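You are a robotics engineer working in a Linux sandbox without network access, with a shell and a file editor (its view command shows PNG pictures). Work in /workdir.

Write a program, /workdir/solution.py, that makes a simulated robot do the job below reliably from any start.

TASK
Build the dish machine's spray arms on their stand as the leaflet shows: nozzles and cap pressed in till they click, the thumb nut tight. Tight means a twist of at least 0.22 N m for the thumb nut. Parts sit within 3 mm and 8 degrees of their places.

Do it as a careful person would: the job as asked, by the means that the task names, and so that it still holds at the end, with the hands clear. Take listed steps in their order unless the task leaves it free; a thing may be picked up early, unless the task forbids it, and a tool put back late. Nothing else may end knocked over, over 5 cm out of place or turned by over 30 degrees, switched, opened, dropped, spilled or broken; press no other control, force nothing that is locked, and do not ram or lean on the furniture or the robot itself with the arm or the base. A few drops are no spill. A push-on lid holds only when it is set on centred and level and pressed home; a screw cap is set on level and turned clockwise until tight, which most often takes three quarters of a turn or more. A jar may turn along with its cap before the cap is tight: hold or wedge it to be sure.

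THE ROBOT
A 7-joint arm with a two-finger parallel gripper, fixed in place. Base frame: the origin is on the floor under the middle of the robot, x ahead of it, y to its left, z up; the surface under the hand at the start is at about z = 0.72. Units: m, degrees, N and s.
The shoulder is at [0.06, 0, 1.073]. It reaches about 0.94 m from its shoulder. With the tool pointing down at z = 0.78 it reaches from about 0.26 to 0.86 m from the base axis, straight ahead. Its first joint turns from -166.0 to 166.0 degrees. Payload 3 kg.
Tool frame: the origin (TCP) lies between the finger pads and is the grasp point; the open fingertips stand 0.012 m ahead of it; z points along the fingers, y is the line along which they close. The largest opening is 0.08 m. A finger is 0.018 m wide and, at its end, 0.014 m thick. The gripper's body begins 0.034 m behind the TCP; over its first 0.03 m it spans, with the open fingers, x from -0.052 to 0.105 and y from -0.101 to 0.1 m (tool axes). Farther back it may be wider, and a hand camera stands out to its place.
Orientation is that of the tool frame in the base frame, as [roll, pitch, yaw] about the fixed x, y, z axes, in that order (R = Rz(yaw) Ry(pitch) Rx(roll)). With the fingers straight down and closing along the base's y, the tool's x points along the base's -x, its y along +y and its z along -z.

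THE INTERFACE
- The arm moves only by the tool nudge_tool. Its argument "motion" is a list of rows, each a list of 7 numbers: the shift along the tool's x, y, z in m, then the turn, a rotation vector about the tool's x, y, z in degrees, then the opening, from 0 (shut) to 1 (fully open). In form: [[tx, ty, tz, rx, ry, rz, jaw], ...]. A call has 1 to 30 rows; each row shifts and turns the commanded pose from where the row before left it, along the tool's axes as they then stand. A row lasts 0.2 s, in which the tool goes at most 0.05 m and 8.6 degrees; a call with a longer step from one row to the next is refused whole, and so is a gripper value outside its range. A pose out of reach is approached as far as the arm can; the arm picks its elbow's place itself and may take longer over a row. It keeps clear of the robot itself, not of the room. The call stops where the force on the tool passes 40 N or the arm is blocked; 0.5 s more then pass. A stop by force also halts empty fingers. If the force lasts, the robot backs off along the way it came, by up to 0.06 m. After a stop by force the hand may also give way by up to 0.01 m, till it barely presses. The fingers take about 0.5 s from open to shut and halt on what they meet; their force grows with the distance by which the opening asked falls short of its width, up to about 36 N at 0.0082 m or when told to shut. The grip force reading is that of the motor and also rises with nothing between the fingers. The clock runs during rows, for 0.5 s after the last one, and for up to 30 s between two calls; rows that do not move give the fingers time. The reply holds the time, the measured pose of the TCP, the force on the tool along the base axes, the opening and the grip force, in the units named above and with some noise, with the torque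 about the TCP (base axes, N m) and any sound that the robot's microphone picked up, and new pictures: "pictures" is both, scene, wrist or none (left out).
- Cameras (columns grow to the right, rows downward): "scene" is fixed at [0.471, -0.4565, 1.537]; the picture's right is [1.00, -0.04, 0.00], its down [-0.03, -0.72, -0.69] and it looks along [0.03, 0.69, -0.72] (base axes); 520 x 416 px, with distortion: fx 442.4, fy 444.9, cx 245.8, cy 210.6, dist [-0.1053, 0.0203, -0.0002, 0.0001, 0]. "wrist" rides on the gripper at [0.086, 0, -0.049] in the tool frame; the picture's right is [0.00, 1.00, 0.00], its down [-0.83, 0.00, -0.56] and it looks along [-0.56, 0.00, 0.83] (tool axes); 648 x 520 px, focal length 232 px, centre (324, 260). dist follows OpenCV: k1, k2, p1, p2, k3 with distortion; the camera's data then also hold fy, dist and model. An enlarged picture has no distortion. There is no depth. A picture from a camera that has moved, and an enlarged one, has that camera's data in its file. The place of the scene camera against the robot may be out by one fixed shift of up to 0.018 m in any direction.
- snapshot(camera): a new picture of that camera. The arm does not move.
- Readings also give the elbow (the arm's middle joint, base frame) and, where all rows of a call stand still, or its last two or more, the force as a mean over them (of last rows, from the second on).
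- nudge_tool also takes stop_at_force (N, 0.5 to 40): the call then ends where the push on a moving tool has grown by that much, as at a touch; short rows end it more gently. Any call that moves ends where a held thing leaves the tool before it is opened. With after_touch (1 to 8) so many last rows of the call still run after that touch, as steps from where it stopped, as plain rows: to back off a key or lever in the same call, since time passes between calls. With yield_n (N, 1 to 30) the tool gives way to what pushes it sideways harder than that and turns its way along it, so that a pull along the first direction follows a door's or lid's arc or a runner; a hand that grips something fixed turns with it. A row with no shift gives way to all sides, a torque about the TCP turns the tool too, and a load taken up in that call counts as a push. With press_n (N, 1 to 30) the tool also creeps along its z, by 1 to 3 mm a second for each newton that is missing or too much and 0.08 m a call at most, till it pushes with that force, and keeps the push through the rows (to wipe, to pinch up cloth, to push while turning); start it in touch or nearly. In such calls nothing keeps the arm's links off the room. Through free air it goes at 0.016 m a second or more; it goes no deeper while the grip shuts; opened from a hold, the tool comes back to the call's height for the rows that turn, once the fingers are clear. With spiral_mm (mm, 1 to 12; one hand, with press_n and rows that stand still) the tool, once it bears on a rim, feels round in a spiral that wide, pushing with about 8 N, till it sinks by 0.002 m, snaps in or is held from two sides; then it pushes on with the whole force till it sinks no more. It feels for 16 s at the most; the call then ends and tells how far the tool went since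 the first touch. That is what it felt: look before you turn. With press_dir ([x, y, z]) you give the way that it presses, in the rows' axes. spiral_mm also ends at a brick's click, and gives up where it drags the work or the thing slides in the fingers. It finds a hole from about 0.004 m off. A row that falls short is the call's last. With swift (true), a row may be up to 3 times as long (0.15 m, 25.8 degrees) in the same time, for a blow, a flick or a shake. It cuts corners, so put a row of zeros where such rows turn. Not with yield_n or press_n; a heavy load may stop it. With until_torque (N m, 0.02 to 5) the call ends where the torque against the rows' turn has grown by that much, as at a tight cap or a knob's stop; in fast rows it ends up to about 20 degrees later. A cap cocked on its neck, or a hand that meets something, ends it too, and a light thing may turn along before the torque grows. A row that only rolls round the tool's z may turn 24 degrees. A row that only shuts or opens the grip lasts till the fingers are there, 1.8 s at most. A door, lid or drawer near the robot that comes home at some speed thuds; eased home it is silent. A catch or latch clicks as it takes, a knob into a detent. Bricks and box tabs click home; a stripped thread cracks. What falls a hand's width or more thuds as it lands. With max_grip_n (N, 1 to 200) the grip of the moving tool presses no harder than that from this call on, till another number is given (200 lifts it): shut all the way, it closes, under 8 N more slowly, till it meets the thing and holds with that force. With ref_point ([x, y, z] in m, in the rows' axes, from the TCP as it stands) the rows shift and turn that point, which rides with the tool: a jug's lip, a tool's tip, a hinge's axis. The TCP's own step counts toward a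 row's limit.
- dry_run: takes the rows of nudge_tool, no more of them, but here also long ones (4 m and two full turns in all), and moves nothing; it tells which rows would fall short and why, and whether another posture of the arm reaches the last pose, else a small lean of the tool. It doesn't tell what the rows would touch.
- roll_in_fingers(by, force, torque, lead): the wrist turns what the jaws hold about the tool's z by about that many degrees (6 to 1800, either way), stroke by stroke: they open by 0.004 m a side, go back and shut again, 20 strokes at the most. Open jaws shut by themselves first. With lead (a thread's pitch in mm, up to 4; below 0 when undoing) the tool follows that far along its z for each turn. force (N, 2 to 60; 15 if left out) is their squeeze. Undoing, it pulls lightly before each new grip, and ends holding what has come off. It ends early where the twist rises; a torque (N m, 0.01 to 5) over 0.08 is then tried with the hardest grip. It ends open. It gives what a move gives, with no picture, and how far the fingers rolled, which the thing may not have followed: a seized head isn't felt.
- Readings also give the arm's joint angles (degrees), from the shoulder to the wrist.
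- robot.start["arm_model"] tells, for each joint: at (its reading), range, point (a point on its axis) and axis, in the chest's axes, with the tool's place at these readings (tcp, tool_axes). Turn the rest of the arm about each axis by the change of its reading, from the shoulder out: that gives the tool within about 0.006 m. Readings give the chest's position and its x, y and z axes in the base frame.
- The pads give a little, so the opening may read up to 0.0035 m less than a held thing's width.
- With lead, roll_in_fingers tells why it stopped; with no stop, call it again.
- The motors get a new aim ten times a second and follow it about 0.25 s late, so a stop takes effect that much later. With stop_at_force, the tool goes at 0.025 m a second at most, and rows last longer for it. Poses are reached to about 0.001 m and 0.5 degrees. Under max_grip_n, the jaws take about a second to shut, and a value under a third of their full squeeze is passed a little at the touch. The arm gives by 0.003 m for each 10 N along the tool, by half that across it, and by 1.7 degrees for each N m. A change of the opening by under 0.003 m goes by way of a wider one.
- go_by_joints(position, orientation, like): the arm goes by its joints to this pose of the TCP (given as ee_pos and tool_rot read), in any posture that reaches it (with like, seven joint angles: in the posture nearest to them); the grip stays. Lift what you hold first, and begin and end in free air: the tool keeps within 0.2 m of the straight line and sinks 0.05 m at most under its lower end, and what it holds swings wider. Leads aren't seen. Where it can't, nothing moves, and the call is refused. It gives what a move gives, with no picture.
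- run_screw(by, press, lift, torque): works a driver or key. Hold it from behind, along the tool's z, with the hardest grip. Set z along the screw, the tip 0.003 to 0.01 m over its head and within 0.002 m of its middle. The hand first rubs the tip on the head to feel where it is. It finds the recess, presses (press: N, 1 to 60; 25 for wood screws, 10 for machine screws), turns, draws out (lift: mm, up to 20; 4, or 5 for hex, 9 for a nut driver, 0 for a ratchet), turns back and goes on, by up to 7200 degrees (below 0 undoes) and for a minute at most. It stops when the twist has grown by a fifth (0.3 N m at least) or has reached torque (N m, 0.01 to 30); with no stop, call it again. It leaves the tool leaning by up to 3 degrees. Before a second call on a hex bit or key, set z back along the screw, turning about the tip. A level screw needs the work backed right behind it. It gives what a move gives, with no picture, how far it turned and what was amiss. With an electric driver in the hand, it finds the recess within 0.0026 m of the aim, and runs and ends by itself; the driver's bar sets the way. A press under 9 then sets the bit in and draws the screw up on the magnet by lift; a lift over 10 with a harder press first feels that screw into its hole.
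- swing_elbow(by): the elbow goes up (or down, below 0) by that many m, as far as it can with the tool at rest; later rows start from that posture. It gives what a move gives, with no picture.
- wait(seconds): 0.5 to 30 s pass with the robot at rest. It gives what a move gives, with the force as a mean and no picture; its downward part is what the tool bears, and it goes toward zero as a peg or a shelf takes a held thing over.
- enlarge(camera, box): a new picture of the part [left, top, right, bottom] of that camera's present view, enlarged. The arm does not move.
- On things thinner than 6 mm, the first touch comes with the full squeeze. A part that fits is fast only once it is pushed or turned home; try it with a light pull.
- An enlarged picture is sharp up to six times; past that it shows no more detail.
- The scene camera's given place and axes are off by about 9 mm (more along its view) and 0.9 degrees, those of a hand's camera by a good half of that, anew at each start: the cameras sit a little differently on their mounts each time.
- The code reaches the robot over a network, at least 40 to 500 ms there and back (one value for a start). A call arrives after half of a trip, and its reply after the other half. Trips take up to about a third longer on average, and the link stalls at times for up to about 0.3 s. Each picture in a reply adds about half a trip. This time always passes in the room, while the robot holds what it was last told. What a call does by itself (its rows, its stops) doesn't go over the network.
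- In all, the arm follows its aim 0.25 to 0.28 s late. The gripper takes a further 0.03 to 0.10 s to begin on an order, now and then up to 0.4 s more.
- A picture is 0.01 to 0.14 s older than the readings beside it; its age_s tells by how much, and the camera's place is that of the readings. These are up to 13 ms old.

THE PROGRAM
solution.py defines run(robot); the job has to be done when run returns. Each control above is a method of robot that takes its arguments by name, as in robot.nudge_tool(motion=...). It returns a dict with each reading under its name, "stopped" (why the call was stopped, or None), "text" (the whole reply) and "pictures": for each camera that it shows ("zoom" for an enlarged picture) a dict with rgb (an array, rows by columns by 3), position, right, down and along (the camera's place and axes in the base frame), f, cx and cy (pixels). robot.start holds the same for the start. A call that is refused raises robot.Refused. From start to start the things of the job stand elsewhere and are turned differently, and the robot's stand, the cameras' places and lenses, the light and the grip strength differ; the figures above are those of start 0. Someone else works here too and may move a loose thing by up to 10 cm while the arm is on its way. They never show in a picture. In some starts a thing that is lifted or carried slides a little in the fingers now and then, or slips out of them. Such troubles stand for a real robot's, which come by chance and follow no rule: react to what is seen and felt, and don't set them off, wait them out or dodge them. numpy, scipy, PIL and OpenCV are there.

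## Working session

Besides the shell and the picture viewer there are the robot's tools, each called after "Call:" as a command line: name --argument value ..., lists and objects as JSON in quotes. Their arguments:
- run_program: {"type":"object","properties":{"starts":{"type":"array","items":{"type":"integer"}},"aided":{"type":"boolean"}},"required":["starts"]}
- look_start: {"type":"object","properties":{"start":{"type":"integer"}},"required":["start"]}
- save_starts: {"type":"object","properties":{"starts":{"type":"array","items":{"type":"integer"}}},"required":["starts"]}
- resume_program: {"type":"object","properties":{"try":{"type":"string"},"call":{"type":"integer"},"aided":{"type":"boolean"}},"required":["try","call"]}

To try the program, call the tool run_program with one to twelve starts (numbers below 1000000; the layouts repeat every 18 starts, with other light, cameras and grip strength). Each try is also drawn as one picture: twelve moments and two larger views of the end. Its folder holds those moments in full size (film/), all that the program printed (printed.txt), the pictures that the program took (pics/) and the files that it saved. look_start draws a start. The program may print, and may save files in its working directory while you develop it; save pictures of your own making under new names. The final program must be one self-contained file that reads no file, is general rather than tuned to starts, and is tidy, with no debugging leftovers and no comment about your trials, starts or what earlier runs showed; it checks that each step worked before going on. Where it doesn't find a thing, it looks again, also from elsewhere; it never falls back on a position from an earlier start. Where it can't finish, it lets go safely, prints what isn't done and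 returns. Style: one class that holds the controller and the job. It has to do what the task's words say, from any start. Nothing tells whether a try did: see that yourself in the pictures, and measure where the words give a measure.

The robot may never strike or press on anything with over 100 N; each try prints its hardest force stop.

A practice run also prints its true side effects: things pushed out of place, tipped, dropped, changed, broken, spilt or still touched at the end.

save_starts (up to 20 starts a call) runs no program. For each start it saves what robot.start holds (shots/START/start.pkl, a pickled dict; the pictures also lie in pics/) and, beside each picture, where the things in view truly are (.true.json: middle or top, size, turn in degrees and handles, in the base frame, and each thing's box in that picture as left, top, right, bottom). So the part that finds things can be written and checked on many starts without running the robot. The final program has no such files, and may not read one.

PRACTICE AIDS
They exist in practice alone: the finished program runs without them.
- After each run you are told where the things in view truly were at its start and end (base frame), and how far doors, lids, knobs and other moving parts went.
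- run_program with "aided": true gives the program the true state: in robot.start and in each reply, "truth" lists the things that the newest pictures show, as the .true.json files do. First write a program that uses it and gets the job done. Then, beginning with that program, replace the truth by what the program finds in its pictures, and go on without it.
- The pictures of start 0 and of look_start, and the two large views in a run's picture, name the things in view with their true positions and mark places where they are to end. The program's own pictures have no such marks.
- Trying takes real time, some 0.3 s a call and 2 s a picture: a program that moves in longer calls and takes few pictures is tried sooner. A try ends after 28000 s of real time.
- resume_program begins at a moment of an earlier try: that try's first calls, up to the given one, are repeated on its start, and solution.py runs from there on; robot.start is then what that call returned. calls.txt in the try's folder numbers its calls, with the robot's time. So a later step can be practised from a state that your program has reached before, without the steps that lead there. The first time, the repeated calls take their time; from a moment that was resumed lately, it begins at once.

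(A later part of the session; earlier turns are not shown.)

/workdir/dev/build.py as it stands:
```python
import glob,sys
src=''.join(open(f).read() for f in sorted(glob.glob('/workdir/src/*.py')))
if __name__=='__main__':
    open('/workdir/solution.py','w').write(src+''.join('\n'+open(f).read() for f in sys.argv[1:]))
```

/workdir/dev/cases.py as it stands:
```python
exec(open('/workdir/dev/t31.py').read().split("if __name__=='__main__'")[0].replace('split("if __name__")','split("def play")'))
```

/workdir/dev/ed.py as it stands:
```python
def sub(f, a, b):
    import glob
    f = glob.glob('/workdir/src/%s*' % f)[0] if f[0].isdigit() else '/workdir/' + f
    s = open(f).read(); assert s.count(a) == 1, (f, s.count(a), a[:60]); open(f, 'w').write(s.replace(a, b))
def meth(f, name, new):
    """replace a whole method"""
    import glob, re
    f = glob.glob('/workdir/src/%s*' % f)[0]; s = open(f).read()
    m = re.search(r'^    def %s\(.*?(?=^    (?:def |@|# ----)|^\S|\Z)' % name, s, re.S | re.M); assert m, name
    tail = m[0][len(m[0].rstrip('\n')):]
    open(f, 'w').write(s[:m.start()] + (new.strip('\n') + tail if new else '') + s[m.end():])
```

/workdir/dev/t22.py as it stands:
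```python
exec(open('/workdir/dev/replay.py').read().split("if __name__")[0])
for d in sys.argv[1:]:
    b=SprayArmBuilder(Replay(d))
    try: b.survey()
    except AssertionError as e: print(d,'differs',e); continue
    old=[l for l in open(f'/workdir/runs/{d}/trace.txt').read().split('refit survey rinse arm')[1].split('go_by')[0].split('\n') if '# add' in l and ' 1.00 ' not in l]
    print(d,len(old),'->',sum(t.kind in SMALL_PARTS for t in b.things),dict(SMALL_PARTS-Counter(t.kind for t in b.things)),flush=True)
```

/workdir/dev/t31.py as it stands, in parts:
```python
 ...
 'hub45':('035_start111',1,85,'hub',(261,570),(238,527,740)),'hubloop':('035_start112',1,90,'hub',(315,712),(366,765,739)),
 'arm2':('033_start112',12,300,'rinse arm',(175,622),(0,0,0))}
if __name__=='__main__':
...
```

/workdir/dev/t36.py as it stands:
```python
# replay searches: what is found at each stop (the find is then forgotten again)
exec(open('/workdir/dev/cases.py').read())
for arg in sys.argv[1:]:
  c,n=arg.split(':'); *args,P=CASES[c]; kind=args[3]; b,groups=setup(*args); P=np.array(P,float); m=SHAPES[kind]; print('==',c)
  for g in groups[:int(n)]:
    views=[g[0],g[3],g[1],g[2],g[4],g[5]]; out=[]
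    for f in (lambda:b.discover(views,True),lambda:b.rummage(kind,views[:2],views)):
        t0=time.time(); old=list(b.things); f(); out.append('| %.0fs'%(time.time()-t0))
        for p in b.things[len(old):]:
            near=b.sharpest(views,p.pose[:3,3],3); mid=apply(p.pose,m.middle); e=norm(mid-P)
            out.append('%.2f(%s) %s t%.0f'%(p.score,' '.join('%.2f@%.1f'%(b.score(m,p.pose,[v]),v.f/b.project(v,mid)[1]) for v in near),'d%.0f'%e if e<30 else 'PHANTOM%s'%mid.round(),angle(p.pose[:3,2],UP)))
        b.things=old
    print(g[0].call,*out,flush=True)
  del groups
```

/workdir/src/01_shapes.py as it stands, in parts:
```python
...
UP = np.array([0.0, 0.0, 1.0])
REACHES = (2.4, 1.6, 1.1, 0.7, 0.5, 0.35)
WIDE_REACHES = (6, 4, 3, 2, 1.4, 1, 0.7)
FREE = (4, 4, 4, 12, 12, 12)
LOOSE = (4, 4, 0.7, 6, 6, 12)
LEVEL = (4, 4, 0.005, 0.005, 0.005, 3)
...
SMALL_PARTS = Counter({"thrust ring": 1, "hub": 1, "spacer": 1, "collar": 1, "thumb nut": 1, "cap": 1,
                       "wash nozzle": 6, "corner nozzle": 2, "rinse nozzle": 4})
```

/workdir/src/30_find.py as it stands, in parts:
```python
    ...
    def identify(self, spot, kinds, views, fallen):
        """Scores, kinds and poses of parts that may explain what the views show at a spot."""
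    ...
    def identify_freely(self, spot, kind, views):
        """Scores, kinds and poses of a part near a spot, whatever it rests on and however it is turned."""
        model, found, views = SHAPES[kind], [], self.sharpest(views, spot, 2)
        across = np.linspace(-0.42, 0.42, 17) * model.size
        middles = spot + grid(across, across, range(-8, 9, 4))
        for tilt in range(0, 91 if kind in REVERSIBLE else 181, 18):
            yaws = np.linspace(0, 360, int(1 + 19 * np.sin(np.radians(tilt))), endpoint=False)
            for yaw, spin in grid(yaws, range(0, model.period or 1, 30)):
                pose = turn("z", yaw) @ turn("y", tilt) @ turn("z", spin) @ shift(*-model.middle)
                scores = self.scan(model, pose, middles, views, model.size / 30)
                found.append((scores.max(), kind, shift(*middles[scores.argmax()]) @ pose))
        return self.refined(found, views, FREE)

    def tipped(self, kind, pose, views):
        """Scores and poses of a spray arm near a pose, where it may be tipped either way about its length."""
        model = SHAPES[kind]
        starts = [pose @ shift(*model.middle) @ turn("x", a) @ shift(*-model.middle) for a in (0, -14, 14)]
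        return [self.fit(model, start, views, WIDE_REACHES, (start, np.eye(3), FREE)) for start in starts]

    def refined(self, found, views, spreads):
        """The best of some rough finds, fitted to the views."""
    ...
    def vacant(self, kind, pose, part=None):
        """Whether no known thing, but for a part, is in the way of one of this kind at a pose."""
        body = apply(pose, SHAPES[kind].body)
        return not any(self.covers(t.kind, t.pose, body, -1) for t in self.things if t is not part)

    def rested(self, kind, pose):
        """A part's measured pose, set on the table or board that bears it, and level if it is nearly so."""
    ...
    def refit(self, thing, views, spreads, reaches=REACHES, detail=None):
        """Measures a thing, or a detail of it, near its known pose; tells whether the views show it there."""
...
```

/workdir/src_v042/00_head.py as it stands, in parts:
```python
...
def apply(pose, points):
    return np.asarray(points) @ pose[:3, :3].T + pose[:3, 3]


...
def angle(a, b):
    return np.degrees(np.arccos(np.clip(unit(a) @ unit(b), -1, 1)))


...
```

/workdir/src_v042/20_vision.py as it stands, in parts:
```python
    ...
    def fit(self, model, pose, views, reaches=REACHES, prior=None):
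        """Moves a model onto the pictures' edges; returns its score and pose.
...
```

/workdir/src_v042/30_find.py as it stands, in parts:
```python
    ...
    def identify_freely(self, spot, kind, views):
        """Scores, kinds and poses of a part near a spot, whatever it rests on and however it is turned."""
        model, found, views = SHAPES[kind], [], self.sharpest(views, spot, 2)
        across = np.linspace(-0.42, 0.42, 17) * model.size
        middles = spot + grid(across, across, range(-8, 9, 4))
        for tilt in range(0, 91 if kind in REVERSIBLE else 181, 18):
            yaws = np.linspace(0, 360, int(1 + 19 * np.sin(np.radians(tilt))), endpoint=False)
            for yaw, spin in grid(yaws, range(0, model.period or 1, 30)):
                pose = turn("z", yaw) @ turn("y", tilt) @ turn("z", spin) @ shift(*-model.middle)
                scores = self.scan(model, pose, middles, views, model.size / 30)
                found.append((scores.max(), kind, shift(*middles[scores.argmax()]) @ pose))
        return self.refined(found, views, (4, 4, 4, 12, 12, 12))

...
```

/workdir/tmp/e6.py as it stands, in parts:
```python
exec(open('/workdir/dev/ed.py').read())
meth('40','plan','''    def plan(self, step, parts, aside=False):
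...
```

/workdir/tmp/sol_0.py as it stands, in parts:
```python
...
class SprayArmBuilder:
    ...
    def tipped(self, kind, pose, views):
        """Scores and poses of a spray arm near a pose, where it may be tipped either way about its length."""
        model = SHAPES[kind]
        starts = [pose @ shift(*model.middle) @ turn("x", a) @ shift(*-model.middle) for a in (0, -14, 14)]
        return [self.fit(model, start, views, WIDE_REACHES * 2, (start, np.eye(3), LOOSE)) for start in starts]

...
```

```bash
cd /workdir && export OMP_NUM_THREADS=1 OPENBLAS_NUM_THREADS=1; cat > /tmp/e.py <<'E'
exec(open('dev/ed.py').read())
sub('30','WIDE_REACHES, (start, np.eye(3), FREE)','WIDE_REACHES * 2, (start, np.eye(3), LOOSE)')
sub('30',"self.refined(found, views, FREE)","self.refined(found, views, (4, 4, 4, 12, 12, 12))")
sub('01',"FREE = (4, 4, 4, 12, 12, 12)\n","")
sub('dev/t31.py',"(175,622),(0,0,0))}","(175,622),(174,620,736)),'arm3':('042_start119',12,292,'rinse arm',(145,576),(145,576,735))}")
E
python3 /tmp/e.py; (python3 dev/t36.py arm3:6 arm2:1 arm:6 > tmp/o1.txt 2>&1 &  python3 dev/t22.py 042_start116 031_start98 033_start112 > tmp/o2.txt 2>&1; python3 dev/t39.py $(ls runs | grep -E '^0(29|30)') >> tmp/o2.txt 2>&1; wait); cat tmp/o1.txt tmp/o2.txt
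```

```text
== arm3
295 | 0s | 12s 0.64(0.65@1.7 0.65@1.7) d1 t18
305 | 0s | 7s 0.63(0.62@2.0 0.65@1.8) d1 t17
315 | 0s | 3s
325 | 0s | 2s
335 | 0s | 2s
345 | 0s | 2s
== arm2
303 | 0s | 4s 0.67(0.73@1.7 0.63@1.7) d1 t1
== arm
437 | 0s | 3s 0.73(0.70@2.2 0.75@1.9) d0 t32
447 | 0s | 4s 0.70(0.63@1.9 0.74@1.8) d0 t32
457 | 0s | 2s
467 | 0s | 9s
477 | 0s | 7s
487 | 0s | 4s
042_start116 17 -> 18 {}
031_start98 17 -> 18 {}
033_start112 17 -> 17 {'collar': 1}
start81 w 0.69>0.69 e0.8>0.8 z+0.0 t0/0 | r 0.71>0.74 e1.0>1.0 z-0.5 t3/4
start82 w 0.76>0.76 e0.2>0.2 z+0.0 t0/0 | r 0.70>0.70 e0.4>0.4 z+0.0 t0/0
start83 w 0.71>0.71 e0.4>0.3 z+0.0 t0/0 | r 0.68>0.68 e0.5>0.7 z+0.1 t17/18 | r 0.71>0.75 e0.9>0.6 z-0.5 t18/18
start84 w 0.78>0.78 e0.5>0.6 z+0.0 t0/0 | r 0.75>0.80 e0.4>1.2 z-1.1 t5/5
start85 w 0.71>0.71 e0.6>0.5 z+0.0 t0/0 | r 0.71>0.74 e0.5>0.9 z-0.4 t12/13 | r 0.73>0.76 e0.6>1.1 z-0.6 t13/13
start86 w 0.70>0.70 e0.8>0.8 z+0.0 t0/0 | r 0.75>0.75 e0.6>0.9 z+0.6 t7/6
start87 w 0.80>0.80 e0.6>0.6 z+0.0 t0/0 | r 0.75>0.81 e0.6>1.1 z-0.8 t0/0
start88 w 0.79>0.79 e0.6>0.6 z+0.0 t0/0 | r 0.78>0.78 e1.2>1.1 z+0.0 t0/0
start89 w 0.74>0.74 e0.4>0.4 z+0.0 t0/0 | r 0.73>0.73 e0.7>0.7 z+0.0 t0/0
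start90 w 0.71>0.71 e0.3>0.3 z+0.0 t0/0 | r 0.76>0.78 e0.8>0.9 z-0.4 t3/3
start91 w 0.72>0.72 e0.6>0.6 z+0.0 t0/0 | r 0.78>0.79 e0.4>0.5 z-0.2 t0/0
start92 w 0.80>0.79 e0.4>0.5 z+0.0 t0/0 | r 0.61>0.74 e1.1>0.9 z-0.7 t0/0
start93 w 0.80>0.80 e0.3>0.3 z+0.0 t0/0 | r 0.75>0.81 e0.4>1.0 z-0.9 t4/5
start94 w 0.72>0.72 e0.6>0.7 z+0.0 t0/0 | r 0.40>0.39 e5.5>3.7 z+2.0 t15/0 | r 0.44>0.69 e4.7>0.7 z-0.3 t1/0 | r 0.54>0.71 e1.7>1.5 z-1.3 t1/0
start95 w 0.59>0.59 e0.4>0.4 z+0.0 t0/0 | r 0.70>0.69 e0.5>0.7 z+0.7 t3/4 | r 0.68>0.69 e0.8>0.5 z+0.2 t4/4
start96 w 0.70>0.70 e0.6>0.6 z+0.0 t0/0 | r 0.78>0.80 e0.9>1.1 z-0.6 t13/12
```

```bash
cd /workdir && cat > /tmp/e.py <<'E'
exec(open('dev/ed.py').read())
meth('30','examine','''
    def examine(self, part, view):
        """Measures a loose part in a close view, whichever way it lies; tells whether it is there."""
        if part.kind in SMALL_PARTS:
            fits = self.identify(apply(part.pose, part.model.middle), [part.kind], [view], True)
            fits.append(self.fit(part.model, part.pose, [view], REACHES, (part.pose, np.eye(3), LOOSE)))
        else:
            fits = self.tipped(part.kind, part.pose, [view])
        for *_, pose in sorted(fits, key=lambda f: -f[0]):
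            if self.vacant(part.kind, pose, part):
                part.pose = self.rested(part.kind, pose)
                break
        level = abs((angle(part.pose[:3, 2], UP) + 45) % 90 - 45) < 0.1
        self.refit(part, [view], (3, 3, 0.02, 0.02, 0.02, 10) if level else (3, 3, 0.2, 4, 4, 10))
        part.pose = self.rested(part.kind, part.pose)
        return part.score > 0.47
''')
E
python3 /tmp/e.py; cat dev/t21.py; echo ----; cat dev/t33.py; echo ----; cat dev/t34.py; echo ---; cat dev/drops.py
```

```text
# where could a dropped part not be taken? half of the drops roll on till they touch something
exec(open('/workdir/dev/t17.py').read().split("def play")[0])
def drops(d,k,n):
    b=fromstate(d,k); st=LEAFLET[k]; part=b.loose(st.kind)[0]; rng=np.random.default_rng(k); home=part.pose[:3,3].copy()
    S=b.thing('stand').pose; S=S@turn('z',180*((inv(S)@b.thing('leaflet').pose)[1,3]<0)); cnt=0
    def fits(p): return b.gaps(apply(p,part.model.points)+(0,0,1),1,ignore=(part,)).min()>=0 and (inv(b.thing('leaflet').pose)@p)[1,3]<0
    while cnt<n:
        u=rng.uniform(); c=home*(1-u)+b.seat(st)[:3,3]*u+rng.normal(0,50,3); c[2]=720
        tilt=0 if st.kind in('thrust ring','collar') else rng.choice([0,180]) if 'nut' in st.kind else rng.choice([0,90,90,90,180])
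        if st.kind=='hub': tilt=101
        p=shift(*c)@turn('z',rng.uniform(0,360))@turn('y',tilt)@shift(*-part.model.middle); pts=apply(p,part.model.points)
        if np.ptp(b.support(pts))>0: continue
        p=shift(0,0,(b.support(pts)-pts[:,2]).max())@p
        if not fits(p): continue
        if cnt%2:
            for _ in range(120):
                q=shift(*p[:3,1]*.5)@p
                if not fits(q) or np.ptp(b.support(apply(q,part.model.points)))>0: break
                p=q
        part.pose=b.rested(st.kind,p); cnt+=1
        yield b,st,part,'(%.0f,%.0f t%d)'%(*apply(inv(S)@p,part.model.middle)[:2],tilt)
if __name__=='__main__':
  for a in sys.argv[1:]:
    d,k,n=a.split(':'); t0=time.time(); bad=[tag for b,st,part,tag in drops(d,int(k),int(n)) if not b.plan(st,[part])]
    print(d,LEAFLET[int(k)].kind,len(bad),'of',n,'%.0fs'%(time.time()-t0),*bad,flush=True)
----
# map: where can a lying part be pushed?
exec(open('/workdir/dev/t17.py').read().split("def play")[0])
d,k=sys.argv[1],int(sys.argv[2]); b=fromstate(d,k); st=LEAFLET[k]; part=b.loose(st.kind)[0]; rng=np.random.default_rng(0)
S=b.thing('stand').pose; S=S@turn('z',180*((inv(S)@b.thing('leaflet').pose)[1,3]<0)); t0=time.time()
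for y in (140,100,65,38,25,-25,-38,-65,-100):
    row=''
    for x in (0,25,50,90,130,182):
        p=S@shift(x,y,0)@turn('z',rng.uniform(0,360))@turn('y',90)@shift(*-part.model.middle); pts=apply(p,part.model.points)
        part.pose=shift(0,0,(b.support(pts)-pts[:,2]).max())@p
        q=b.pushing(part); row+=' %9s'%('%.0f/t%.0f'%(heading(q.way@S[:3,:3]),angle(-q.pose[:3,2],UP)) if q else '-')
    print('%4d'%y,row,flush=True)
print(time.time()-t0)
----
exec(open('/workdir/dev/cases.py').read())
*args,P=CASES[sys.argv[1]]; kind=args[3]; b,groups=setup(*args)
for g in groups[:int(sys.argv[2])]:
    for rises in ((0,),range(0,73,12)):
        t0=time.time(); s,p=b.find_long(kind,[g[0],g[3]],rises)
        print(g[0].call,'%.0fs %.2f'%(time.time()-t0,s),p is not None and (apply(p,SHAPES[kind].middle),round(angle(p[:3,2],UP)),b.vacant(kind,p),['%.2f'%b.score(SHAPES[kind],p,[v]) for v in (g[0],g[3])]),end=' | ',flush=True)
    print()
---
import re,glob,numpy as np
np.set_printoptions(precision=0,suppress=True)
V=lambda s:np.array(re.search(r'\[([^]]*)\]',s)[1].split(),float)
n=0
for f in sorted(glob.glob('/workdir/runs/0*/trace.txt')):
    L=open(f).read().split('\n')
    if not any('refit survey stand' in l for l in L) or sum('# STEP' in l for l in L)<1: continue
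    n+=1; S=V([l for l in L if 'refit survey stand' in l][0]); last=None
    for i,l in enumerate(L):
        if ' fetch' in l and ' p[' in l and 'left the tool' not in l: last=l
        if 'left the tool' in l and 'let_go' not in l:
            kind=next((re.search(r'LOSE ([a-z ]+) \[',m)[1] for m in L[i:i+6] if 'LOSE' in m),None)
            add=next((m for m in L[i:] if kind and '# add '+kind in m),None); P=V(last); Q=V(l)
            print(f[14:26],kind,l.split()[3],'dt %.1f'%(float(l.split()[2])-float(last.split()[2])),'pick->stand %.0f'%np.linalg.norm((P-S)[:2]),'stop: from pick %.0f z%.0f'%(np.linalg.norm((Q-P)[:2]),Q[2]),
                  *(('land: from pick %.0f, from stand %.0f z%.0f'%(np.linalg.norm((V(add)-P)[:2]),np.linalg.norm((V(add)-S)[:2]),V(add)[2]),add[-8:]) if add else ()))
print(n)
```

```bash
cd /workdir && python3 dev/drops.py | grep -v "^035"; grep -c "LOSE" runs/0{29,30,31,32,33,42}*/trace.txt | awk -F: '{s+=$2} END{print s, NR}'; grep -h -B3 "# LOSE" runs/0{29,30,31,32,33,42}*/trace.txt | grep -E "^[0-9]" | awk '{print $4,$5}' | sort | uniq -c
```

```text
029_start83/ corner nozzle go_by dt 2.7 pick->stand 200 stop: from pick 2 z849 land: from pick 32, from stand 209 z730  tilt 90
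029_start83/ None go_by dt 1.2 pick->stand 299 stop: from pick 0 z767
029_start83/ rinse nozzle go_by dt 3.1 pick->stand 481 stop: from pick 527 z880 land: from pick 412, from stand 157 z732 tilt 180
032_start103 rinse nozzle go_by dt 3.2 pick->stand 168 stop: from pick 208 z904 land: from pick 35, from stand 164 z728  tilt 90
032_start103 None go_by dt 6.2 pick->stand 168 stop: from pick 208 z904
032_start108 None go_by dt 1.2 pick->stand 275 stop: from pick 0 z819
033_start112 rinse arm go_by dt 1.2 pick->stand 316 stop: from pick 14 z779 land: from pick 2, from stand 316 z736 ] tilt 6
033_start113 wash nozzle go_by dt 2.9 pick->stand 478 stop: from pick 570 z915
033_start138 hub go_by dt 2.6 pick->stand 330 stop: from pick 276 z950 land: from pick 918, from stand 724 z754 ] tilt 0
033_start138 None go_by dt 3.6 pick->stand 330 stop: from pick 276 z950
042_start116 thumb nut go_by dt 3.5 pick->stand 265 stop: from pick 265 z901 land: from pick 57, from stand 210 z728 ] tilt 0
54
43 48
     14 enlar approach<fetch
     17 enlar search
      7 go_by travel<line_up
     12 nudge fetch
      4 nudge lower<fetch
     14 nudge travel<approach
      3 nudge travel<line_up
```

```bash
cd /workdir && for d in runs/0{29,30,31,32,33,42}*; do echo -n "$(grep -ciE 'HEARD.*(snap|click)' $d/trace.txt) "; done; echo; grep -hoE "HEARD:[^S]*" runs/0{29,30,31,32,33,42}*/trace.txt | sed -E 's/[0-9.]+//g' | sort | uniq -c | sort -rn | head; python3 dev/build.py dev/rec.py dev/x9.py
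```

```text
13 13 13 13 13 13 13 13 13 13 13 13 13 13 13 13 13 13 13 13 13 13 13 13 13 13 13 13 13 13 11 13 13 13 13 13 5 13 13 0 13 13 13 13 13 13 13 13 
    600 HEARD:snap
      2 HEARD:thud 
      1 HEARD:snap 
```

Call:
run_program --starts '[114,115,116,118,119,123,124]'

```text
start 114: the program ran to its end; ended at 1812 s after 981 calls; force stops 0; side effects: none; picture: runs/043_start114/film.png
truly, at the start (base frame, m): spindle stand middle [0.398, -0.285, 0.785], turned -122.0 degrees; thrust ring middle [0.606, 0.126, 0.725], turned 149.0 degrees; square hub middle [0.353, -0.045, 0.755], turned 163.0 degrees; long wash arm middle [0.282, -0.217, 0.73], turned -135.0 degrees; square spacer middle [0.588, -0.022, 0.74], turned 166.0 degrees; short rinse arm middle [0.758, -0.181, 0.733], turned 49.0 degrees; bronze collar middle [0.666, -0.07, 0.733], turned -147.0 degrees; thumb nut middle [0.831, -0.009, 0.728], turned -174.0 degrees; spindle cap middle [0.67, -0.18, 0.736], turned -151.0 degrees; wash nozzle middle [0.18, -0.525, 0.739], turned 161.0 degrees; wash nozzle middle [-0.016, -0.43, 0.732], turned -73.0 degrees; wash nozzle middle [0.212, -0.667, 0.732], turned 41.0 degrees; wash nozzle middle [0.191, -0.235, 0.732], turned -44.0 degrees; wash nozzle middle [0.108, -0.313, 0.732], turned -42.0 degrees; wash nozzle middle [0.287, -0.471, 0.732], turned 51.0 degrees; corner nozzle middle [0.388, -0.481, 0.732], turned -146.0 degrees
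truly, at the end (base frame, m): spindle stand middle [0.397, -0.285, 0.785], turned -122.0 degrees; thrust ring middle [0.397, -0.285, 0.74], turned -63.0 degrees; square hub middle [0.397, -0.285, 0.779], turned 146.0 degrees; long wash arm middle [0.397, -0.285, 0.765], turned -122.0 degrees; square spacer middle [0.397, -0.285, 0.787], turned 146.0 degrees; short rinse arm middle [0.397, -0.285, 0.806], turned -36.0 degrees; bronze collar middle [0.398, -0.285, 0.819], turned 137.0 degrees; thumb nut middle [0.397, -0.285, 0.832], turned 13.0 degrees; spindle cap middle [0.67, -0.18, 0.736], turned -151.0 degrees; wash nozzle middle [0.328, -0.395, 0.778], turned -49.0 degrees; wash nozzle middle [0.369, -0.329, 0.778], turned -38.0 degrees; wash nozzle middle [0.446, -0.208, 0.778], turned -148.0 degrees; wash nozzle middle [0.348, -0.362, 0.778], turned -57.0 degrees; wash nozzle middle [0.467, -0.175, 0.778], turned 75.0 degrees; wash nozzle middle [0.425, -0.241, 0.778], turned 69.0 degrees; corner nozzle middle [0.487, -0.142, 0.778], turned 177.0 degrees
Stopped: too many losses. Not done: rinse nozzle, cap.

start 115: the program ran to its end; ended at 1318 s after 622 calls; force stops 0; side effects: grey nozzle on the floor; picture: runs/043_start115/film.png
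truly, at the start (base frame, m): spindle stand middle [0.402, 0.345, 0.785], turned -45.0 degrees; thrust ring middle [-0.028, 0.479, 0.725], turned 52.0 degrees; square hub middle [0.473, 0.502, 0.755], turned -21.0 degrees; long wash arm middle [0.279, 0.233, 0.73], turned -46.0 degrees; square spacer middle [0.121, 0.434, 0.74], turned 1.0 degrees; short rinse arm middle [0.07, 0.637, 0.735], turned 38.0 degrees; bronze collar middle [0.269, 0.527, 0.733], turned 63.0 degrees; thumb nut middle [0.308, 0.577, 0.736], turned 145.0 degrees; spindle cap middle [0.095, 0.326, 0.729], turned 67.0 degrees; wash nozzle middle [0.172, 0.246, 0.732], turned 20.0 degrees; wash nozzle middle [0.423, 0.164, 0.732], turned -110.0 degrees; wash nozzle middle [0.784, 0.105, 0.732], turned -171.0 degrees; wash nozzle middle [0.73, 0.172, 0.732], turned -146.0 degrees; wash nozzle middle [0.676, 0.017, 0.732], turned -116.0 degrees; wash nozzle middle [0.52, 0.175, 0.732], turned 121.0 degrees; corner nozzle middle [0.503, 0.438, 0.732], turned 21.0 degrees
truly, at the end (base frame, m): spindle stand middle [0.402, 0.345, 0.785], turned -45.0 degrees; thrust ring middle [0.402, 0.345, 0.74], turned 42.0 degrees; square hub middle [0.402, 0.345, 0.779], turned -45.0 degrees; long wash arm middle [0.402, 0.344, 0.765], turned -45.0 degrees; square spacer middle [0.121, 0.434, 0.74], turned 1.0 degrees; short rinse arm middle [0.07, 0.637, 0.735], turned 38.0 degrees; bronze collar middle [0.269, 0.527, 0.733], turned 63.0 degrees; thumb nut middle [0.308, 0.577, 0.736], turned 145.0 degrees; spindle cap middle [0.095, 0.326, 0.729], turned 67.0 degrees; wash nozzle middle [0.439, 0.307, 0.778], turned -150.0 degrees; wash nozzle middle [0.494, 0.252, 0.778], turned -92.0 degrees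; wash nozzle middle [0.337, 0.408, 0.778], turned -107.0 degrees; wash nozzle middle [0.466, 0.28, 0.778], turned 162.0 degrees; corner nozzle middle [0.503, 0.438, 0.732], turned 21.0 degrees; corner nozzle middle [0.477, 0.151, 0.732], turned 144.0 degrees; rinse nozzle middle [0.54, -0.102, 0.732], turned -113.0 degrees
Stopped: no wash nozzle is to be seen. Not done: wash nozzle, corner nozzle, corner nozzle, spacer, rinse arm, collar, thumb nut, rinse nozzle, rinse nozzle, rinse nozzle, rinse nozzle, cap.

start 116: the program ran to its end; ended at 1523 s after 791 calls; force stops 0; side effects: none; picture: runs/043_start116/film.png
truly, at the start (base frame, m): spindle stand middle [0.458, 0.005, 0.785], turned -90.0 degrees; thrust ring middle [0.25, 0.298, 0.725], turned -173.0 degrees; square hub middle [0.275, 0.399, 0.758], turned -71.0 degrees; long wash arm middle [0.301, 0.026, 0.73], turned -90.0 degrees; square spacer middle [0.527, 0.347, 0.74], turned 46.0 degrees; short rinse arm middle [0.445, 0.424, 0.736], turned -1.0 degrees; bronze collar middle [0.593, 0.339, 0.732], turned -64.0 degrees; thumb nut middle [0.412, 0.266, 0.736], turned -88.0 degrees; spindle cap middle [0.622, 0.197, 0.729], turned -27.0 degrees; wash nozzle middle [0.558, -0.304, 0.732], turned 87.0 degrees; wash nozzle middle [0.547, -0.419, 0.732], turned 143.0 degrees; wash nozzle middle [0.359, -0.175, 0.732], turned 116.0 degrees; wash nozzle middle [0.469, -0.46, 0.732], turned -147.0 degrees; wash nozzle middle [0.256, -0.199, 0.732], turned -136.0 degrees; wash nozzle middle [0.567, -0.249, 0.732], turned -52.0 degrees; corner nozzle middle [0.299, -0.227, 0.732], turned 104.0 degrees
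truly, at the end (base frame, m): spindle stand middle [0.458, 0.005, 0.785], turned -90.0 degrees; thrust ring middle [0.458, 0.005, 0.74], turned 67.0 degrees; square hub middle [0.458, 0.005, 0.779], turned -180.0 degrees; long wash arm middle [0.458, 0.005, 0.765], turned -90.0 degrees; square spacer middle [0.458, 0.005, 0.787], turned -1.0 degrees; short rinse arm middle [0.526, 0.096, 0.769], turned -18.0 degrees; bronze collar middle [0.593, 0.339, 0.732], turned -64.0 degrees; thumb nut middle [0.412, 0.266, 0.736], turned -88.0 degrees; spindle cap middle [0.622, 0.197, 0.729], turned -27.0 degrees; wash nozzle middle [0.458, 0.096, 0.778], turned 163.0 degrees; wash nozzle middle [0.457, -0.047, 0.778], turned 35.0 degrees; wash nozzle middle [0.458, 0.057, 0.778], turned -177.0 degrees; wash nozzle middle [0.457, -0.086, 0.778], turned -129.0 degrees; wash nozzle middle [0.457, -0.125, 0.778], turned 44.0 degrees; corner nozzle middle [0.457, -0.164, 0.778], turned 157.0 degrees; rinse nozzle middle [0.61, -0.251, 0.732], turned -59.0 degrees
Stopped: no rinse arm is to be seen. Not done: rinse arm, collar, thumb nut, rinse nozzle, rinse nozzle, rinse nozzle, rinse nozzle, cap.

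start 118: the program ran to its end; ended at 911 s after 468 calls; force stops 0; side effects: none; picture: runs/043_start118/film.png
truly, at the start (base frame, m): spindle stand middle [0.469, -0.067, 0.785], turned -84.0 degrees; thrust ring middle [0.497, 0.19, 0.733], turned 3.0 degrees; square hub middle [0.428, 0.206, 0.763], turned 81.0 degrees; long wash arm middle [0.308, -0.04, 0.73], turned -90.0 degrees; square spacer middle [0.547, 0.281, 0.74], turned -32.0 degrees; short rinse arm middle [0.475, 0.445, 0.728], turned -168.0 degrees; bronze collar middle [0.571, 0.184, 0.73], turned -43.0 degrees; thumb nut middle [0.292, 0.36, 0.736], turned 171.0 degrees; spindle cap middle [0.34, 0.362, 0.736], turned 56.0 degrees; wash nozzle middle [0.58, -0.356, 0.732], turned -70.0 degrees; wash nozzle middle [0.47, -0.452, 0.732], turned -120.0 degrees; wash nozzle middle [0.284, -0.309, 0.732], turned 147.0 degrees; wash nozzle middle [0.359, -0.216, 0.732], turned -115.0 degrees; wash nozzle middle [0.291, -0.411, 0.732], turned -176.0 degrees; wash nozzle middle [0.35, -0.533, 0.732], turned -103.0 degrees; corner nozzle middle [0.408, -0.472, 0.732], turned -155.0 degrees
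truly, at the end (base frame, m): spindle stand middle [0.469, -0.067, 0.785], turned -84.0 degrees; square hub middle [0.469, -0.067, 0.779], turned 6.0 degrees; long wash arm middle [0.469, -0.067, 0.765], turned -85.0 degrees; square spacer middle [0.469, -0.067, 0.787], turned -174.0 degrees; short rinse arm middle [0.469, -0.067, 0.807], turned -174.0 degrees; bronze collar middle [0.524, 0.007, 0.733], turned -64.0 degrees; thumb nut middle [0.292, 0.36, 0.736], turned 171.0 degrees; spindle cap middle [0.339, 0.362, 0.736], turned 56.0 degrees; wash nozzle middle [0.474, -0.119, 0.778], turned -13.0 degrees; wash nozzle middle [0.456, 0.062, 0.778], turned 53.0 degrees; wash nozzle middle [0.477, -0.158, 0.778], turned -179.0 degrees; wash nozzle middle [0.464, -0.016, 0.778], turned 10.0 degrees; wash nozzle middle [0.46, 0.023, 0.778], turned -41.0 degrees; wash nozzle middle [0.481, -0.197, 0.778], turned -47.0 degrees; corner nozzle middle [0.485, -0.236, 0.778], turned -110.0 degrees; corner nozzle middle [0.453, 0.101, 0.778], turned -139.0 degrees
Stopped: too many losses. Not done: collar, thumb nut, rinse nozzle, rinse nozzle, rinse nozzle, rinse nozzle, cap.

start 119: the program ran to its end; ended at 2010 s after 897 calls; force stops 0; side effects: none; picture: runs/043_start119/film.png
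truly, at the start (base frame, m): spindle stand middle [0.533, 0.334, 0.785], turned -44.0 degrees; thrust ring middle [0.366, 0.554, 0.733], turned -52.0 degrees; square hub middle [0.447, 0.613, 0.759], turned -115.0 degrees; long wash arm middle [0.437, 0.24, 0.73], turned -45.0 degrees; square spacer middle [0.361, 0.701, 0.736], turned -51.0 degrees; short rinse arm middle [0.145, 0.576, 0.735], turned -141.0 degrees; bronze collar middle [0.276, 0.486, 0.733], turned 49.0 degrees; thumb nut middle [0.517, 0.527, 0.728], turned -55.0 degrees; spindle cap middle [0.293, 0.588, 0.736], turned 170.0 degrees; wash nozzle middle [0.542, 0.045, 0.732], turned 144.0 degrees; wash nozzle middle [0.516, 0.085, 0.732], turned -148.0 degrees; wash nozzle middle [0.92, 0.079, 0.732], turned 34.0 degrees; wash nozzle middle [0.674, 0.339, 0.732], turned -94.0 degrees; wash nozzle middle [0.855, 0.03, 0.732], turned 1.0 degrees; wash nozzle middle [0.408, 0.19, 0.732], turned 172.0 degrees; corner nozzle middle [0.66, 0.182, 0.732], turned 124.0 degrees
truly, at the end (base frame, m): spindle stand middle [0.533, 0.334, 0.785], turned -44.0 degrees; long wash arm middle [0.533, 0.334, 0.765], turned -45.0 degrees; short rinse arm middle [0.533, 0.334, 0.806], turned -139.0 degrees; bronze collar middle [0.533, 0.334, 0.819], turned 31.0 degrees; thumb nut middle [0.533, 0.334, 0.832], turned -175.0 degrees; spindle cap middle [0.293, 0.588, 0.736], turned 170.0 degrees; wash nozzle middle [0.625, 0.242, 0.778], turned -99.0 degrees; wash nozzle middle [0.57, 0.297, 0.778], turned -159.0 degrees; wash nozzle middle [0.597, 0.27, 0.778], turned 149.0 degrees; wash nozzle middle [0.468, 0.398, 0.778], turned 8.0 degrees; wash nozzle middle [0.496, 0.37, 0.778], turned 19.0 degrees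; wash nozzle middle [0.44, 0.425, 0.778], turned -117.0 degrees; corner nozzle middle [0.653, 0.215, 0.778], turned 126.0 degrees; corner nozzle middle [0.413, 0.453, 0.778], turned -140.0 degrees; rinse nozzle middle [0.588, 0.438, 0.728], turned -145.0 degrees; rinse nozzle middle [0.491, 0.297, 0.817], turned -94.0 degrees
Stopped: too many losses. Not done: rinse nozzle, cap.

start 123: the program ran to its end; ended at 729 s after 405 calls; force stops 0; side effects: none; picture: runs/043_start123/film.png
truly, at the start (base frame, m): spindle stand middle [0.363, 0.348, 0.785], turned -45.0 degrees; thrust ring middle [0.025, 0.417, 0.729], turned 132.0 degrees; square hub middle [0.124, 0.5, 0.763], turned 74.0 degrees; long wash arm middle [0.246, 0.26, 0.73], turned -45.0 degrees; square spacer middle [0.071, 0.55, 0.74], turned 150.0 degrees; short rinse arm middle [-0.008, 0.605, 0.736], turned 41.0 degrees; bronze collar middle [0.007, 0.518, 0.733], turned -52.0 degrees; thumb nut middle [0.219, 0.637, 0.736], turned 128.0 degrees; spindle cap middle [-0.001, 0.763, 0.729], turned 135.0 degrees; wash nozzle middle [0.637, 0.023, 0.732], turned 174.0 degrees; wash nozzle middle [0.417, 0.196, 0.729], turned 27.0 degrees; wash nozzle middle [0.549, 0.327, 0.732], turned 148.0 degrees; wash nozzle middle [0.398, 0.191, 0.732], turned 161.0 degrees; wash nozzle middle [0.488, -0.017, 0.732], turned -49.0 degrees; wash nozzle middle [0.306, 0.131, 0.732], turned -53.0 degrees; corner nozzle middle [0.344, 0.07, 0.732], turned -43.0 degrees
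truly, at the end (base frame, m): spindle stand middle [0.363, 0.348, 0.785], turned -45.0 degrees; square hub middle [0.362, 0.348, 0.779], turned 45.0 degrees; long wash arm middle [0.362, 0.348, 0.765], turned -45.0 degrees; square spacer middle [0.071, 0.55, 0.74], turned 150.0 degrees; short rinse arm middle [-0.008, 0.605, 0.736], turned 41.0 degrees; bronze collar middle [0.007, 0.518, 0.733], turned -52.0 degrees; thumb nut middle [0.219, 0.637, 0.736], turned 128.0 degrees; spindle cap middle [-0.001, 0.763, 0.729], turned 135.0 degrees; wash nozzle middle [0.426, 0.284, 0.778], turned -142.0 degrees; wash nozzle middle [0.454, 0.256, 0.778], turned -150.0 degrees; wash nozzle middle [0.399, 0.311, 0.778], turned 41.0 degrees; wash nozzle middle [0.325, 0.384, 0.778], turned -118.0 degrees; wash nozzle middle [0.269, 0.439, 0.778], turned 57.0 degrees; wash nozzle middle [0.297, 0.412, 0.778], turned -79.0 degrees; corner nozzle middle [0.482, 0.229, 0.778], turned -50.0 degrees; corner nozzle middle [0.373, 0.633, 0.729], turned -7.0 degrees
Stopped: too many losses. Not done: corner nozzle, spacer, rinse arm, collar, thumb nut, rinse nozzle, rinse nozzle, rinse nozzle, rinse nozzle, cap.

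start 124: the program ran to its end; ended at 1237 s after 701 calls; force stops 0; side effects: none; picture: runs/043_start124/film.png
truly, at the start (base frame, m): spindle stand middle [0.403, 0.447, 0.785], turned -43.0 degrees; thrust ring middle [0.105, 0.6, 0.733], turned -103.0 degrees; square hub middle [0.063, 0.47, 0.759], turned -91.0 degrees; long wash arm middle [0.283, 0.312, 0.73], turned -45.0 degrees; square spacer middle [0.231, 0.666, 0.74], turned 8.0 degrees; short rinse arm middle [0.081, 0.68, 0.736], turned 45.0 degrees; bronze collar middle [-0.016, 0.528, 0.725], turned -14.0 degrees; thumb nut middle [0.438, 0.556, 0.728], turned -150.0 degrees; spindle cap middle [0.181, 0.833, 0.729], turned -158.0 degrees; wash nozzle middle [0.327, 0.194, 0.732], turned 145.0 degrees; wash nozzle middle [0.513, 0.01, 0.732], turned -58.0 degrees; wash nozzle middle [0.382, 0.142, 0.732], turned -142.0 degrees; wash nozzle middle [0.6, 0.349, 0.732], turned 144.0 degrees; wash nozzle middle [0.67, 0.032, 0.732], turned 86.0 degrees; wash nozzle middle [0.448, 0.236, 0.732], turned -84.0 degrees; corner nozzle middle [0.694, 0.248, 0.732], turned 21.0 degrees
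truly, at the end (base frame, m): spindle stand middle [0.403, 0.447, 0.785], turned -43.0 degrees; thrust ring middle [0.404, 0.446, 0.74], turned -156.0 degrees; square hub middle [0.404, 0.446, 0.779], turned 136.0 degrees; long wash arm middle [0.404, 0.446, 0.765], turned -43.0 degrees; square spacer middle [0.404, 0.446, 0.787], turned -45.0 degrees; short rinse arm middle [0.404, 0.447, 0.806], turned 44.0 degrees; bronze collar middle [0.403, 0.446, 0.819], turned -40.0 degrees; thumb nut middle [0.403, 0.447, 0.832], turned 146.0 degrees; spindle cap middle [0.181, 0.833, 0.729], turned -158.0 degrees; wash nozzle middle [0.337, 0.509, 0.778], turned -135.0 degrees; wash nozzle middle [0.309, 0.535, 0.778], turned -70.0 degrees; wash nozzle middle [0.499, 0.357, 0.778], turned 152.0 degrees; wash nozzle middle [0.442, 0.411, 0.778], turned 71.0 degrees; wash nozzle middle [0.47, 0.384, 0.778], turned 166.0 degrees; wash nozzle middle [0.366, 0.482, 0.778], turned -80.0 degrees; corner nozzle middle [0.527, 0.331, 0.778], turned 65.0 degrees
Stopped: too many losses. Not done: rinse nozzle, rinse nozzle, cap.
```

```bash
cd /workdir && for d in runs/043*; do echo "== $d drops $(grep -c DROP $d/trace.txt) pushes $(grep DRAG $d/trace.txt | grep -vc NONE)"; awk '/^[0-9]/{n=$1} /# STEP/{s=$3} /DRAG/&&!/NONE/{print "  PUSH s" s, n, $0}' $d/trace.txt | cut -c1-130; L=$(grep -n "# STEP" $d/trace.txt | tail -1 | cut -d: -f1); tail -n +$L $d/trace.txt | awk '/^[0-9]/{n=$1} /#/&&!/refit search/{print n, $0}' | sed -n '/DROP/,$p' | cut -c1-130 | head -9; done
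```

```text
== runs/043_start114 drops 13 pushes 1
  PUSH s2 124    # DRAG wash arm [ 328.8 -247.9  730. ] cost 0.1 tilt 15 [ 6.9 39.4  0. ]
== runs/043_start115 drops 5 pushes 0
430    # DROP wash nozzle [128.6  11.1 269.9]
431    # TRAVEL FAILED [316.1 434.4 813.4]
431    # LOSE wash nozzle [297.5 427.2 968. ]
622    # END 8 fitted 281 MB
== runs/043_start116 drops 6 pushes 0
599    # DROP rinse arm [-63.8  51.6 163.5]
600    # TRAVEL FAILED [458.9 -50.2 904.4]
600    # LOSE rinse arm [510.1  67.2 863.6]
791    # END 12 fitted 304 MB
== runs/043_start118 drops 6 pushes 0
416    # DROP collar [ 27.7 -29.5 164.3]
417    # TRAVEL FAILED [468.9 -67.5 898.8]
417    # LOSE collar [495.6 -37.2 870.6]
427    # add collar 0.48 [524.2   6.2 734. ] tilt 32
427    # plan collar 6.4s NONE
427    # DRAG collar [524.2   6.2 734. ] NONE
427    # LOSE collar [521.6   6.  729.7]
437    # add collar 0.57 [524.4   6.3 734.2] tilt 33
437    # plan collar 7.9s NONE
== runs/043_start119 drops 13 pushes 0
== runs/043_start123 drops 5 pushes 0
353    # DROP corner nozzle [255.6 -78.   74.5]
354    # TRAVEL FAILED [141.9 609.5 769.8]
354    # LOSE corner nozzle [230.1 589.5 795.2]
364    # add corner nozzle 0.46 [372.8 633.6 729.5] tilt 90
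364    # plan corner nozzle 4.7s NONE
364    # DRAG corner nozzle [372.8 633.6 729.5] NONE
364    # LOSE corner nozzle [374.1 645.5 729.5]
374    # add corner nozzle 0.43 [373.  633.7 729.5] tilt 90
374    # plan corner nozzle 6.7s NONE
== runs/043_start124 drops 9 pushes 0
```

```bash
cd /workdir && for d in runs/043_start{114,119,124}; do echo "== $d"; L=$(grep -n "# STEP" $d/trace.txt | tail -1 | cut -d: -f1); tail -n +$L $d/trace.txt | awk '/^[0-9]/{n=$1} /#/&&!/refit search/{print n, $0}' | cut -c1-130 | head -8; done; awk '/^[0-9]/{n=$1} n>=100&&n<=165&&/#/&&!/refit search/{print n, $0}' runs/043_start114/trace.txt | cut -c1-140; for d in runs/043*; do echo "== $d"; awk '/^[0-9]/{n=$1} /# STEP/{if(dr)printf "%s:%d ", s, n-n0; s=$3; n0=n; dr=0} /DROP/{dr=1}' $d/trace.txt; echo; done
```

```text
== runs/043_start114
    # STEP 18 rinse nozzle call 919
929    # add rinse nozzle 0.80 [ 372.4 -381.2  747. ] tilt 0
929    # plan rinse nozzle 29.3s NONE
929    # DRAG rinse nozzle [ 372.4 -381.2  747. ] NONE
929    # LOSE rinse nozzle [ 372.4 -381.2  735. ]
939    # add rinse nozzle 0.76 [ 372.6 -380.9  747. ] tilt 0
939    # plan rinse nozzle 26.8s NONE
939    # DRAG rinse nozzle [ 372.6 -380.9  747. ] NONE
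== runs/043_start119
    # STEP 18 rinse nozzle call 836
846    # add rinse nozzle 0.61 [588.1 438.4 728. ] tilt 90
846    # plan rinse nozzle 6.4s NONE
846    # DRAG rinse nozzle [588.1 438.4 728. ] NONE
846    # LOSE rinse nozzle [581.2 448.2 728. ]
856    # add rinse nozzle 0.58 [588.  438.3 728. ] tilt 90
856    # plan rinse nozzle 8.9s NONE
856    # DRAG rinse nozzle [588.  438.3 728. ] NONE
== runs/043_start124
    # STEP 17 rinse nozzle call 669
680    # add rinse nozzle 0.63 [374.8 379.4 728. ] tilt 90
680    # add rinse nozzle 0.56 [516.9 420.9 728. ] tilt 90
680    # plan rinse nozzle 20.7s NONE
680    # DRAG rinse nozzle [374.8 379.4 728. ] NONE
680    # LOSE rinse nozzle [364.5 373.2 728. ]
680    # plan rinse nozzle 9.3s NONE
680    # DRAG rinse nozzle [516.9 420.9 728. ] NONE
103    # DROP wash arm [ 18.1  54.4 183.6]
104    # TRAVEL FAILED [ 361.4 -240.6  901.5]
104    # LOSE wash arm [ 350.8 -258.8  886.4]
124    # add wash arm 0.78 [ 328.8 -247.9  730. ] tilt 0
124    # plan wash arm 8.0s NONE
124    # DRAG wash arm [ 328.8 -247.9  730. ] cost 0.1 tilt 15 [ 6.9 39.4  0. ]
131    # LOSE wash arm [ 328.8 -247.9  720. ]
141    # add wash arm 0.74 [ 330.1 -219.5  730. ] tilt 0
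141    # plan wash arm 1.5s cost 25.8 grip 11.2 risk 0.5 open 5 tilt 30 lift 0 [ 341.  -203.9  737.9]
144    # refit examine wash arm 0.78 at [ 330.5 -219.5  730. ] d [ 0.1 -0.   0. ] [ 0.  0. -0.] tilt 0
144    # plan wash arm 1.5s cost 26.4 grip 11.2 risk 0.8 open 5 tilt 30 lift 0 [ 341.4 -203.9  737.9]
152    # held wash arm 0.67 d [ 0.3 -0.4 -0. ] [-0.  0.  0.]
153    # refit measure_base stand 0.76 at [ 398.1 -285.   787.1] d [0.6 1.5 0.1] [-0.  0.  0.] tilt 0
153    # aim [ 408.2 -268.4  772.4] lift 0.0
157    # insert wash arm OK False [-0.7 -0.7  0.5] [ 0.   0.6 -3.9]
161    # refit seated wash arm 0.67 at [ 398.3 -285.3  765. ] d [ 0.2 -0.2  0.5] [-0.3  0.6  0. ] tilt 1
161    # STEP 3 wash nozzle call 161
161    # plan wash nozzle 4.5s cost 1.1 grip 0.0 risk 0.0 open 14 tilt 0 lift 0 [ 211.8 -667.6  742.5]
165    # refit examine wash nozzle 0.72 at [ 212.1 -667.4  732. ] d [0.3 0.2 0. ] [-0.   0.  -2.1] tilt 0
165    # plan wash nozzle 0.6s cost 0.2 grip 0.0 risk 0.0 open 14 tilt 0 lift 0 [ 212.1 -667.4  742.5]
== runs/043_start114
0:40 2:68 3:32 4:31 6:53 7:50 9:28 12:131 13:41 14:122 15:29 16:29 17:59 
== runs/043_start115
0:40 3:29 5:30 6:61 
== runs/043_start116
1:41 3:29 7:59 9:31 11:41 
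== runs/043_start118
5:29 7:39 9:29 11:40 12:41 
== runs/043_start119
2:45 3:28 4:41 6:73 9:30 10:55 11:40 12:44 13:41 14:111 15:28 16:50 17:73 
== runs/043_start123
0:44 1:42 6:30 9:35 
== runs/043_start124
0:39 1:55 2:40 5:32 11:40 13:41 14:106 15:28 16:37 
```

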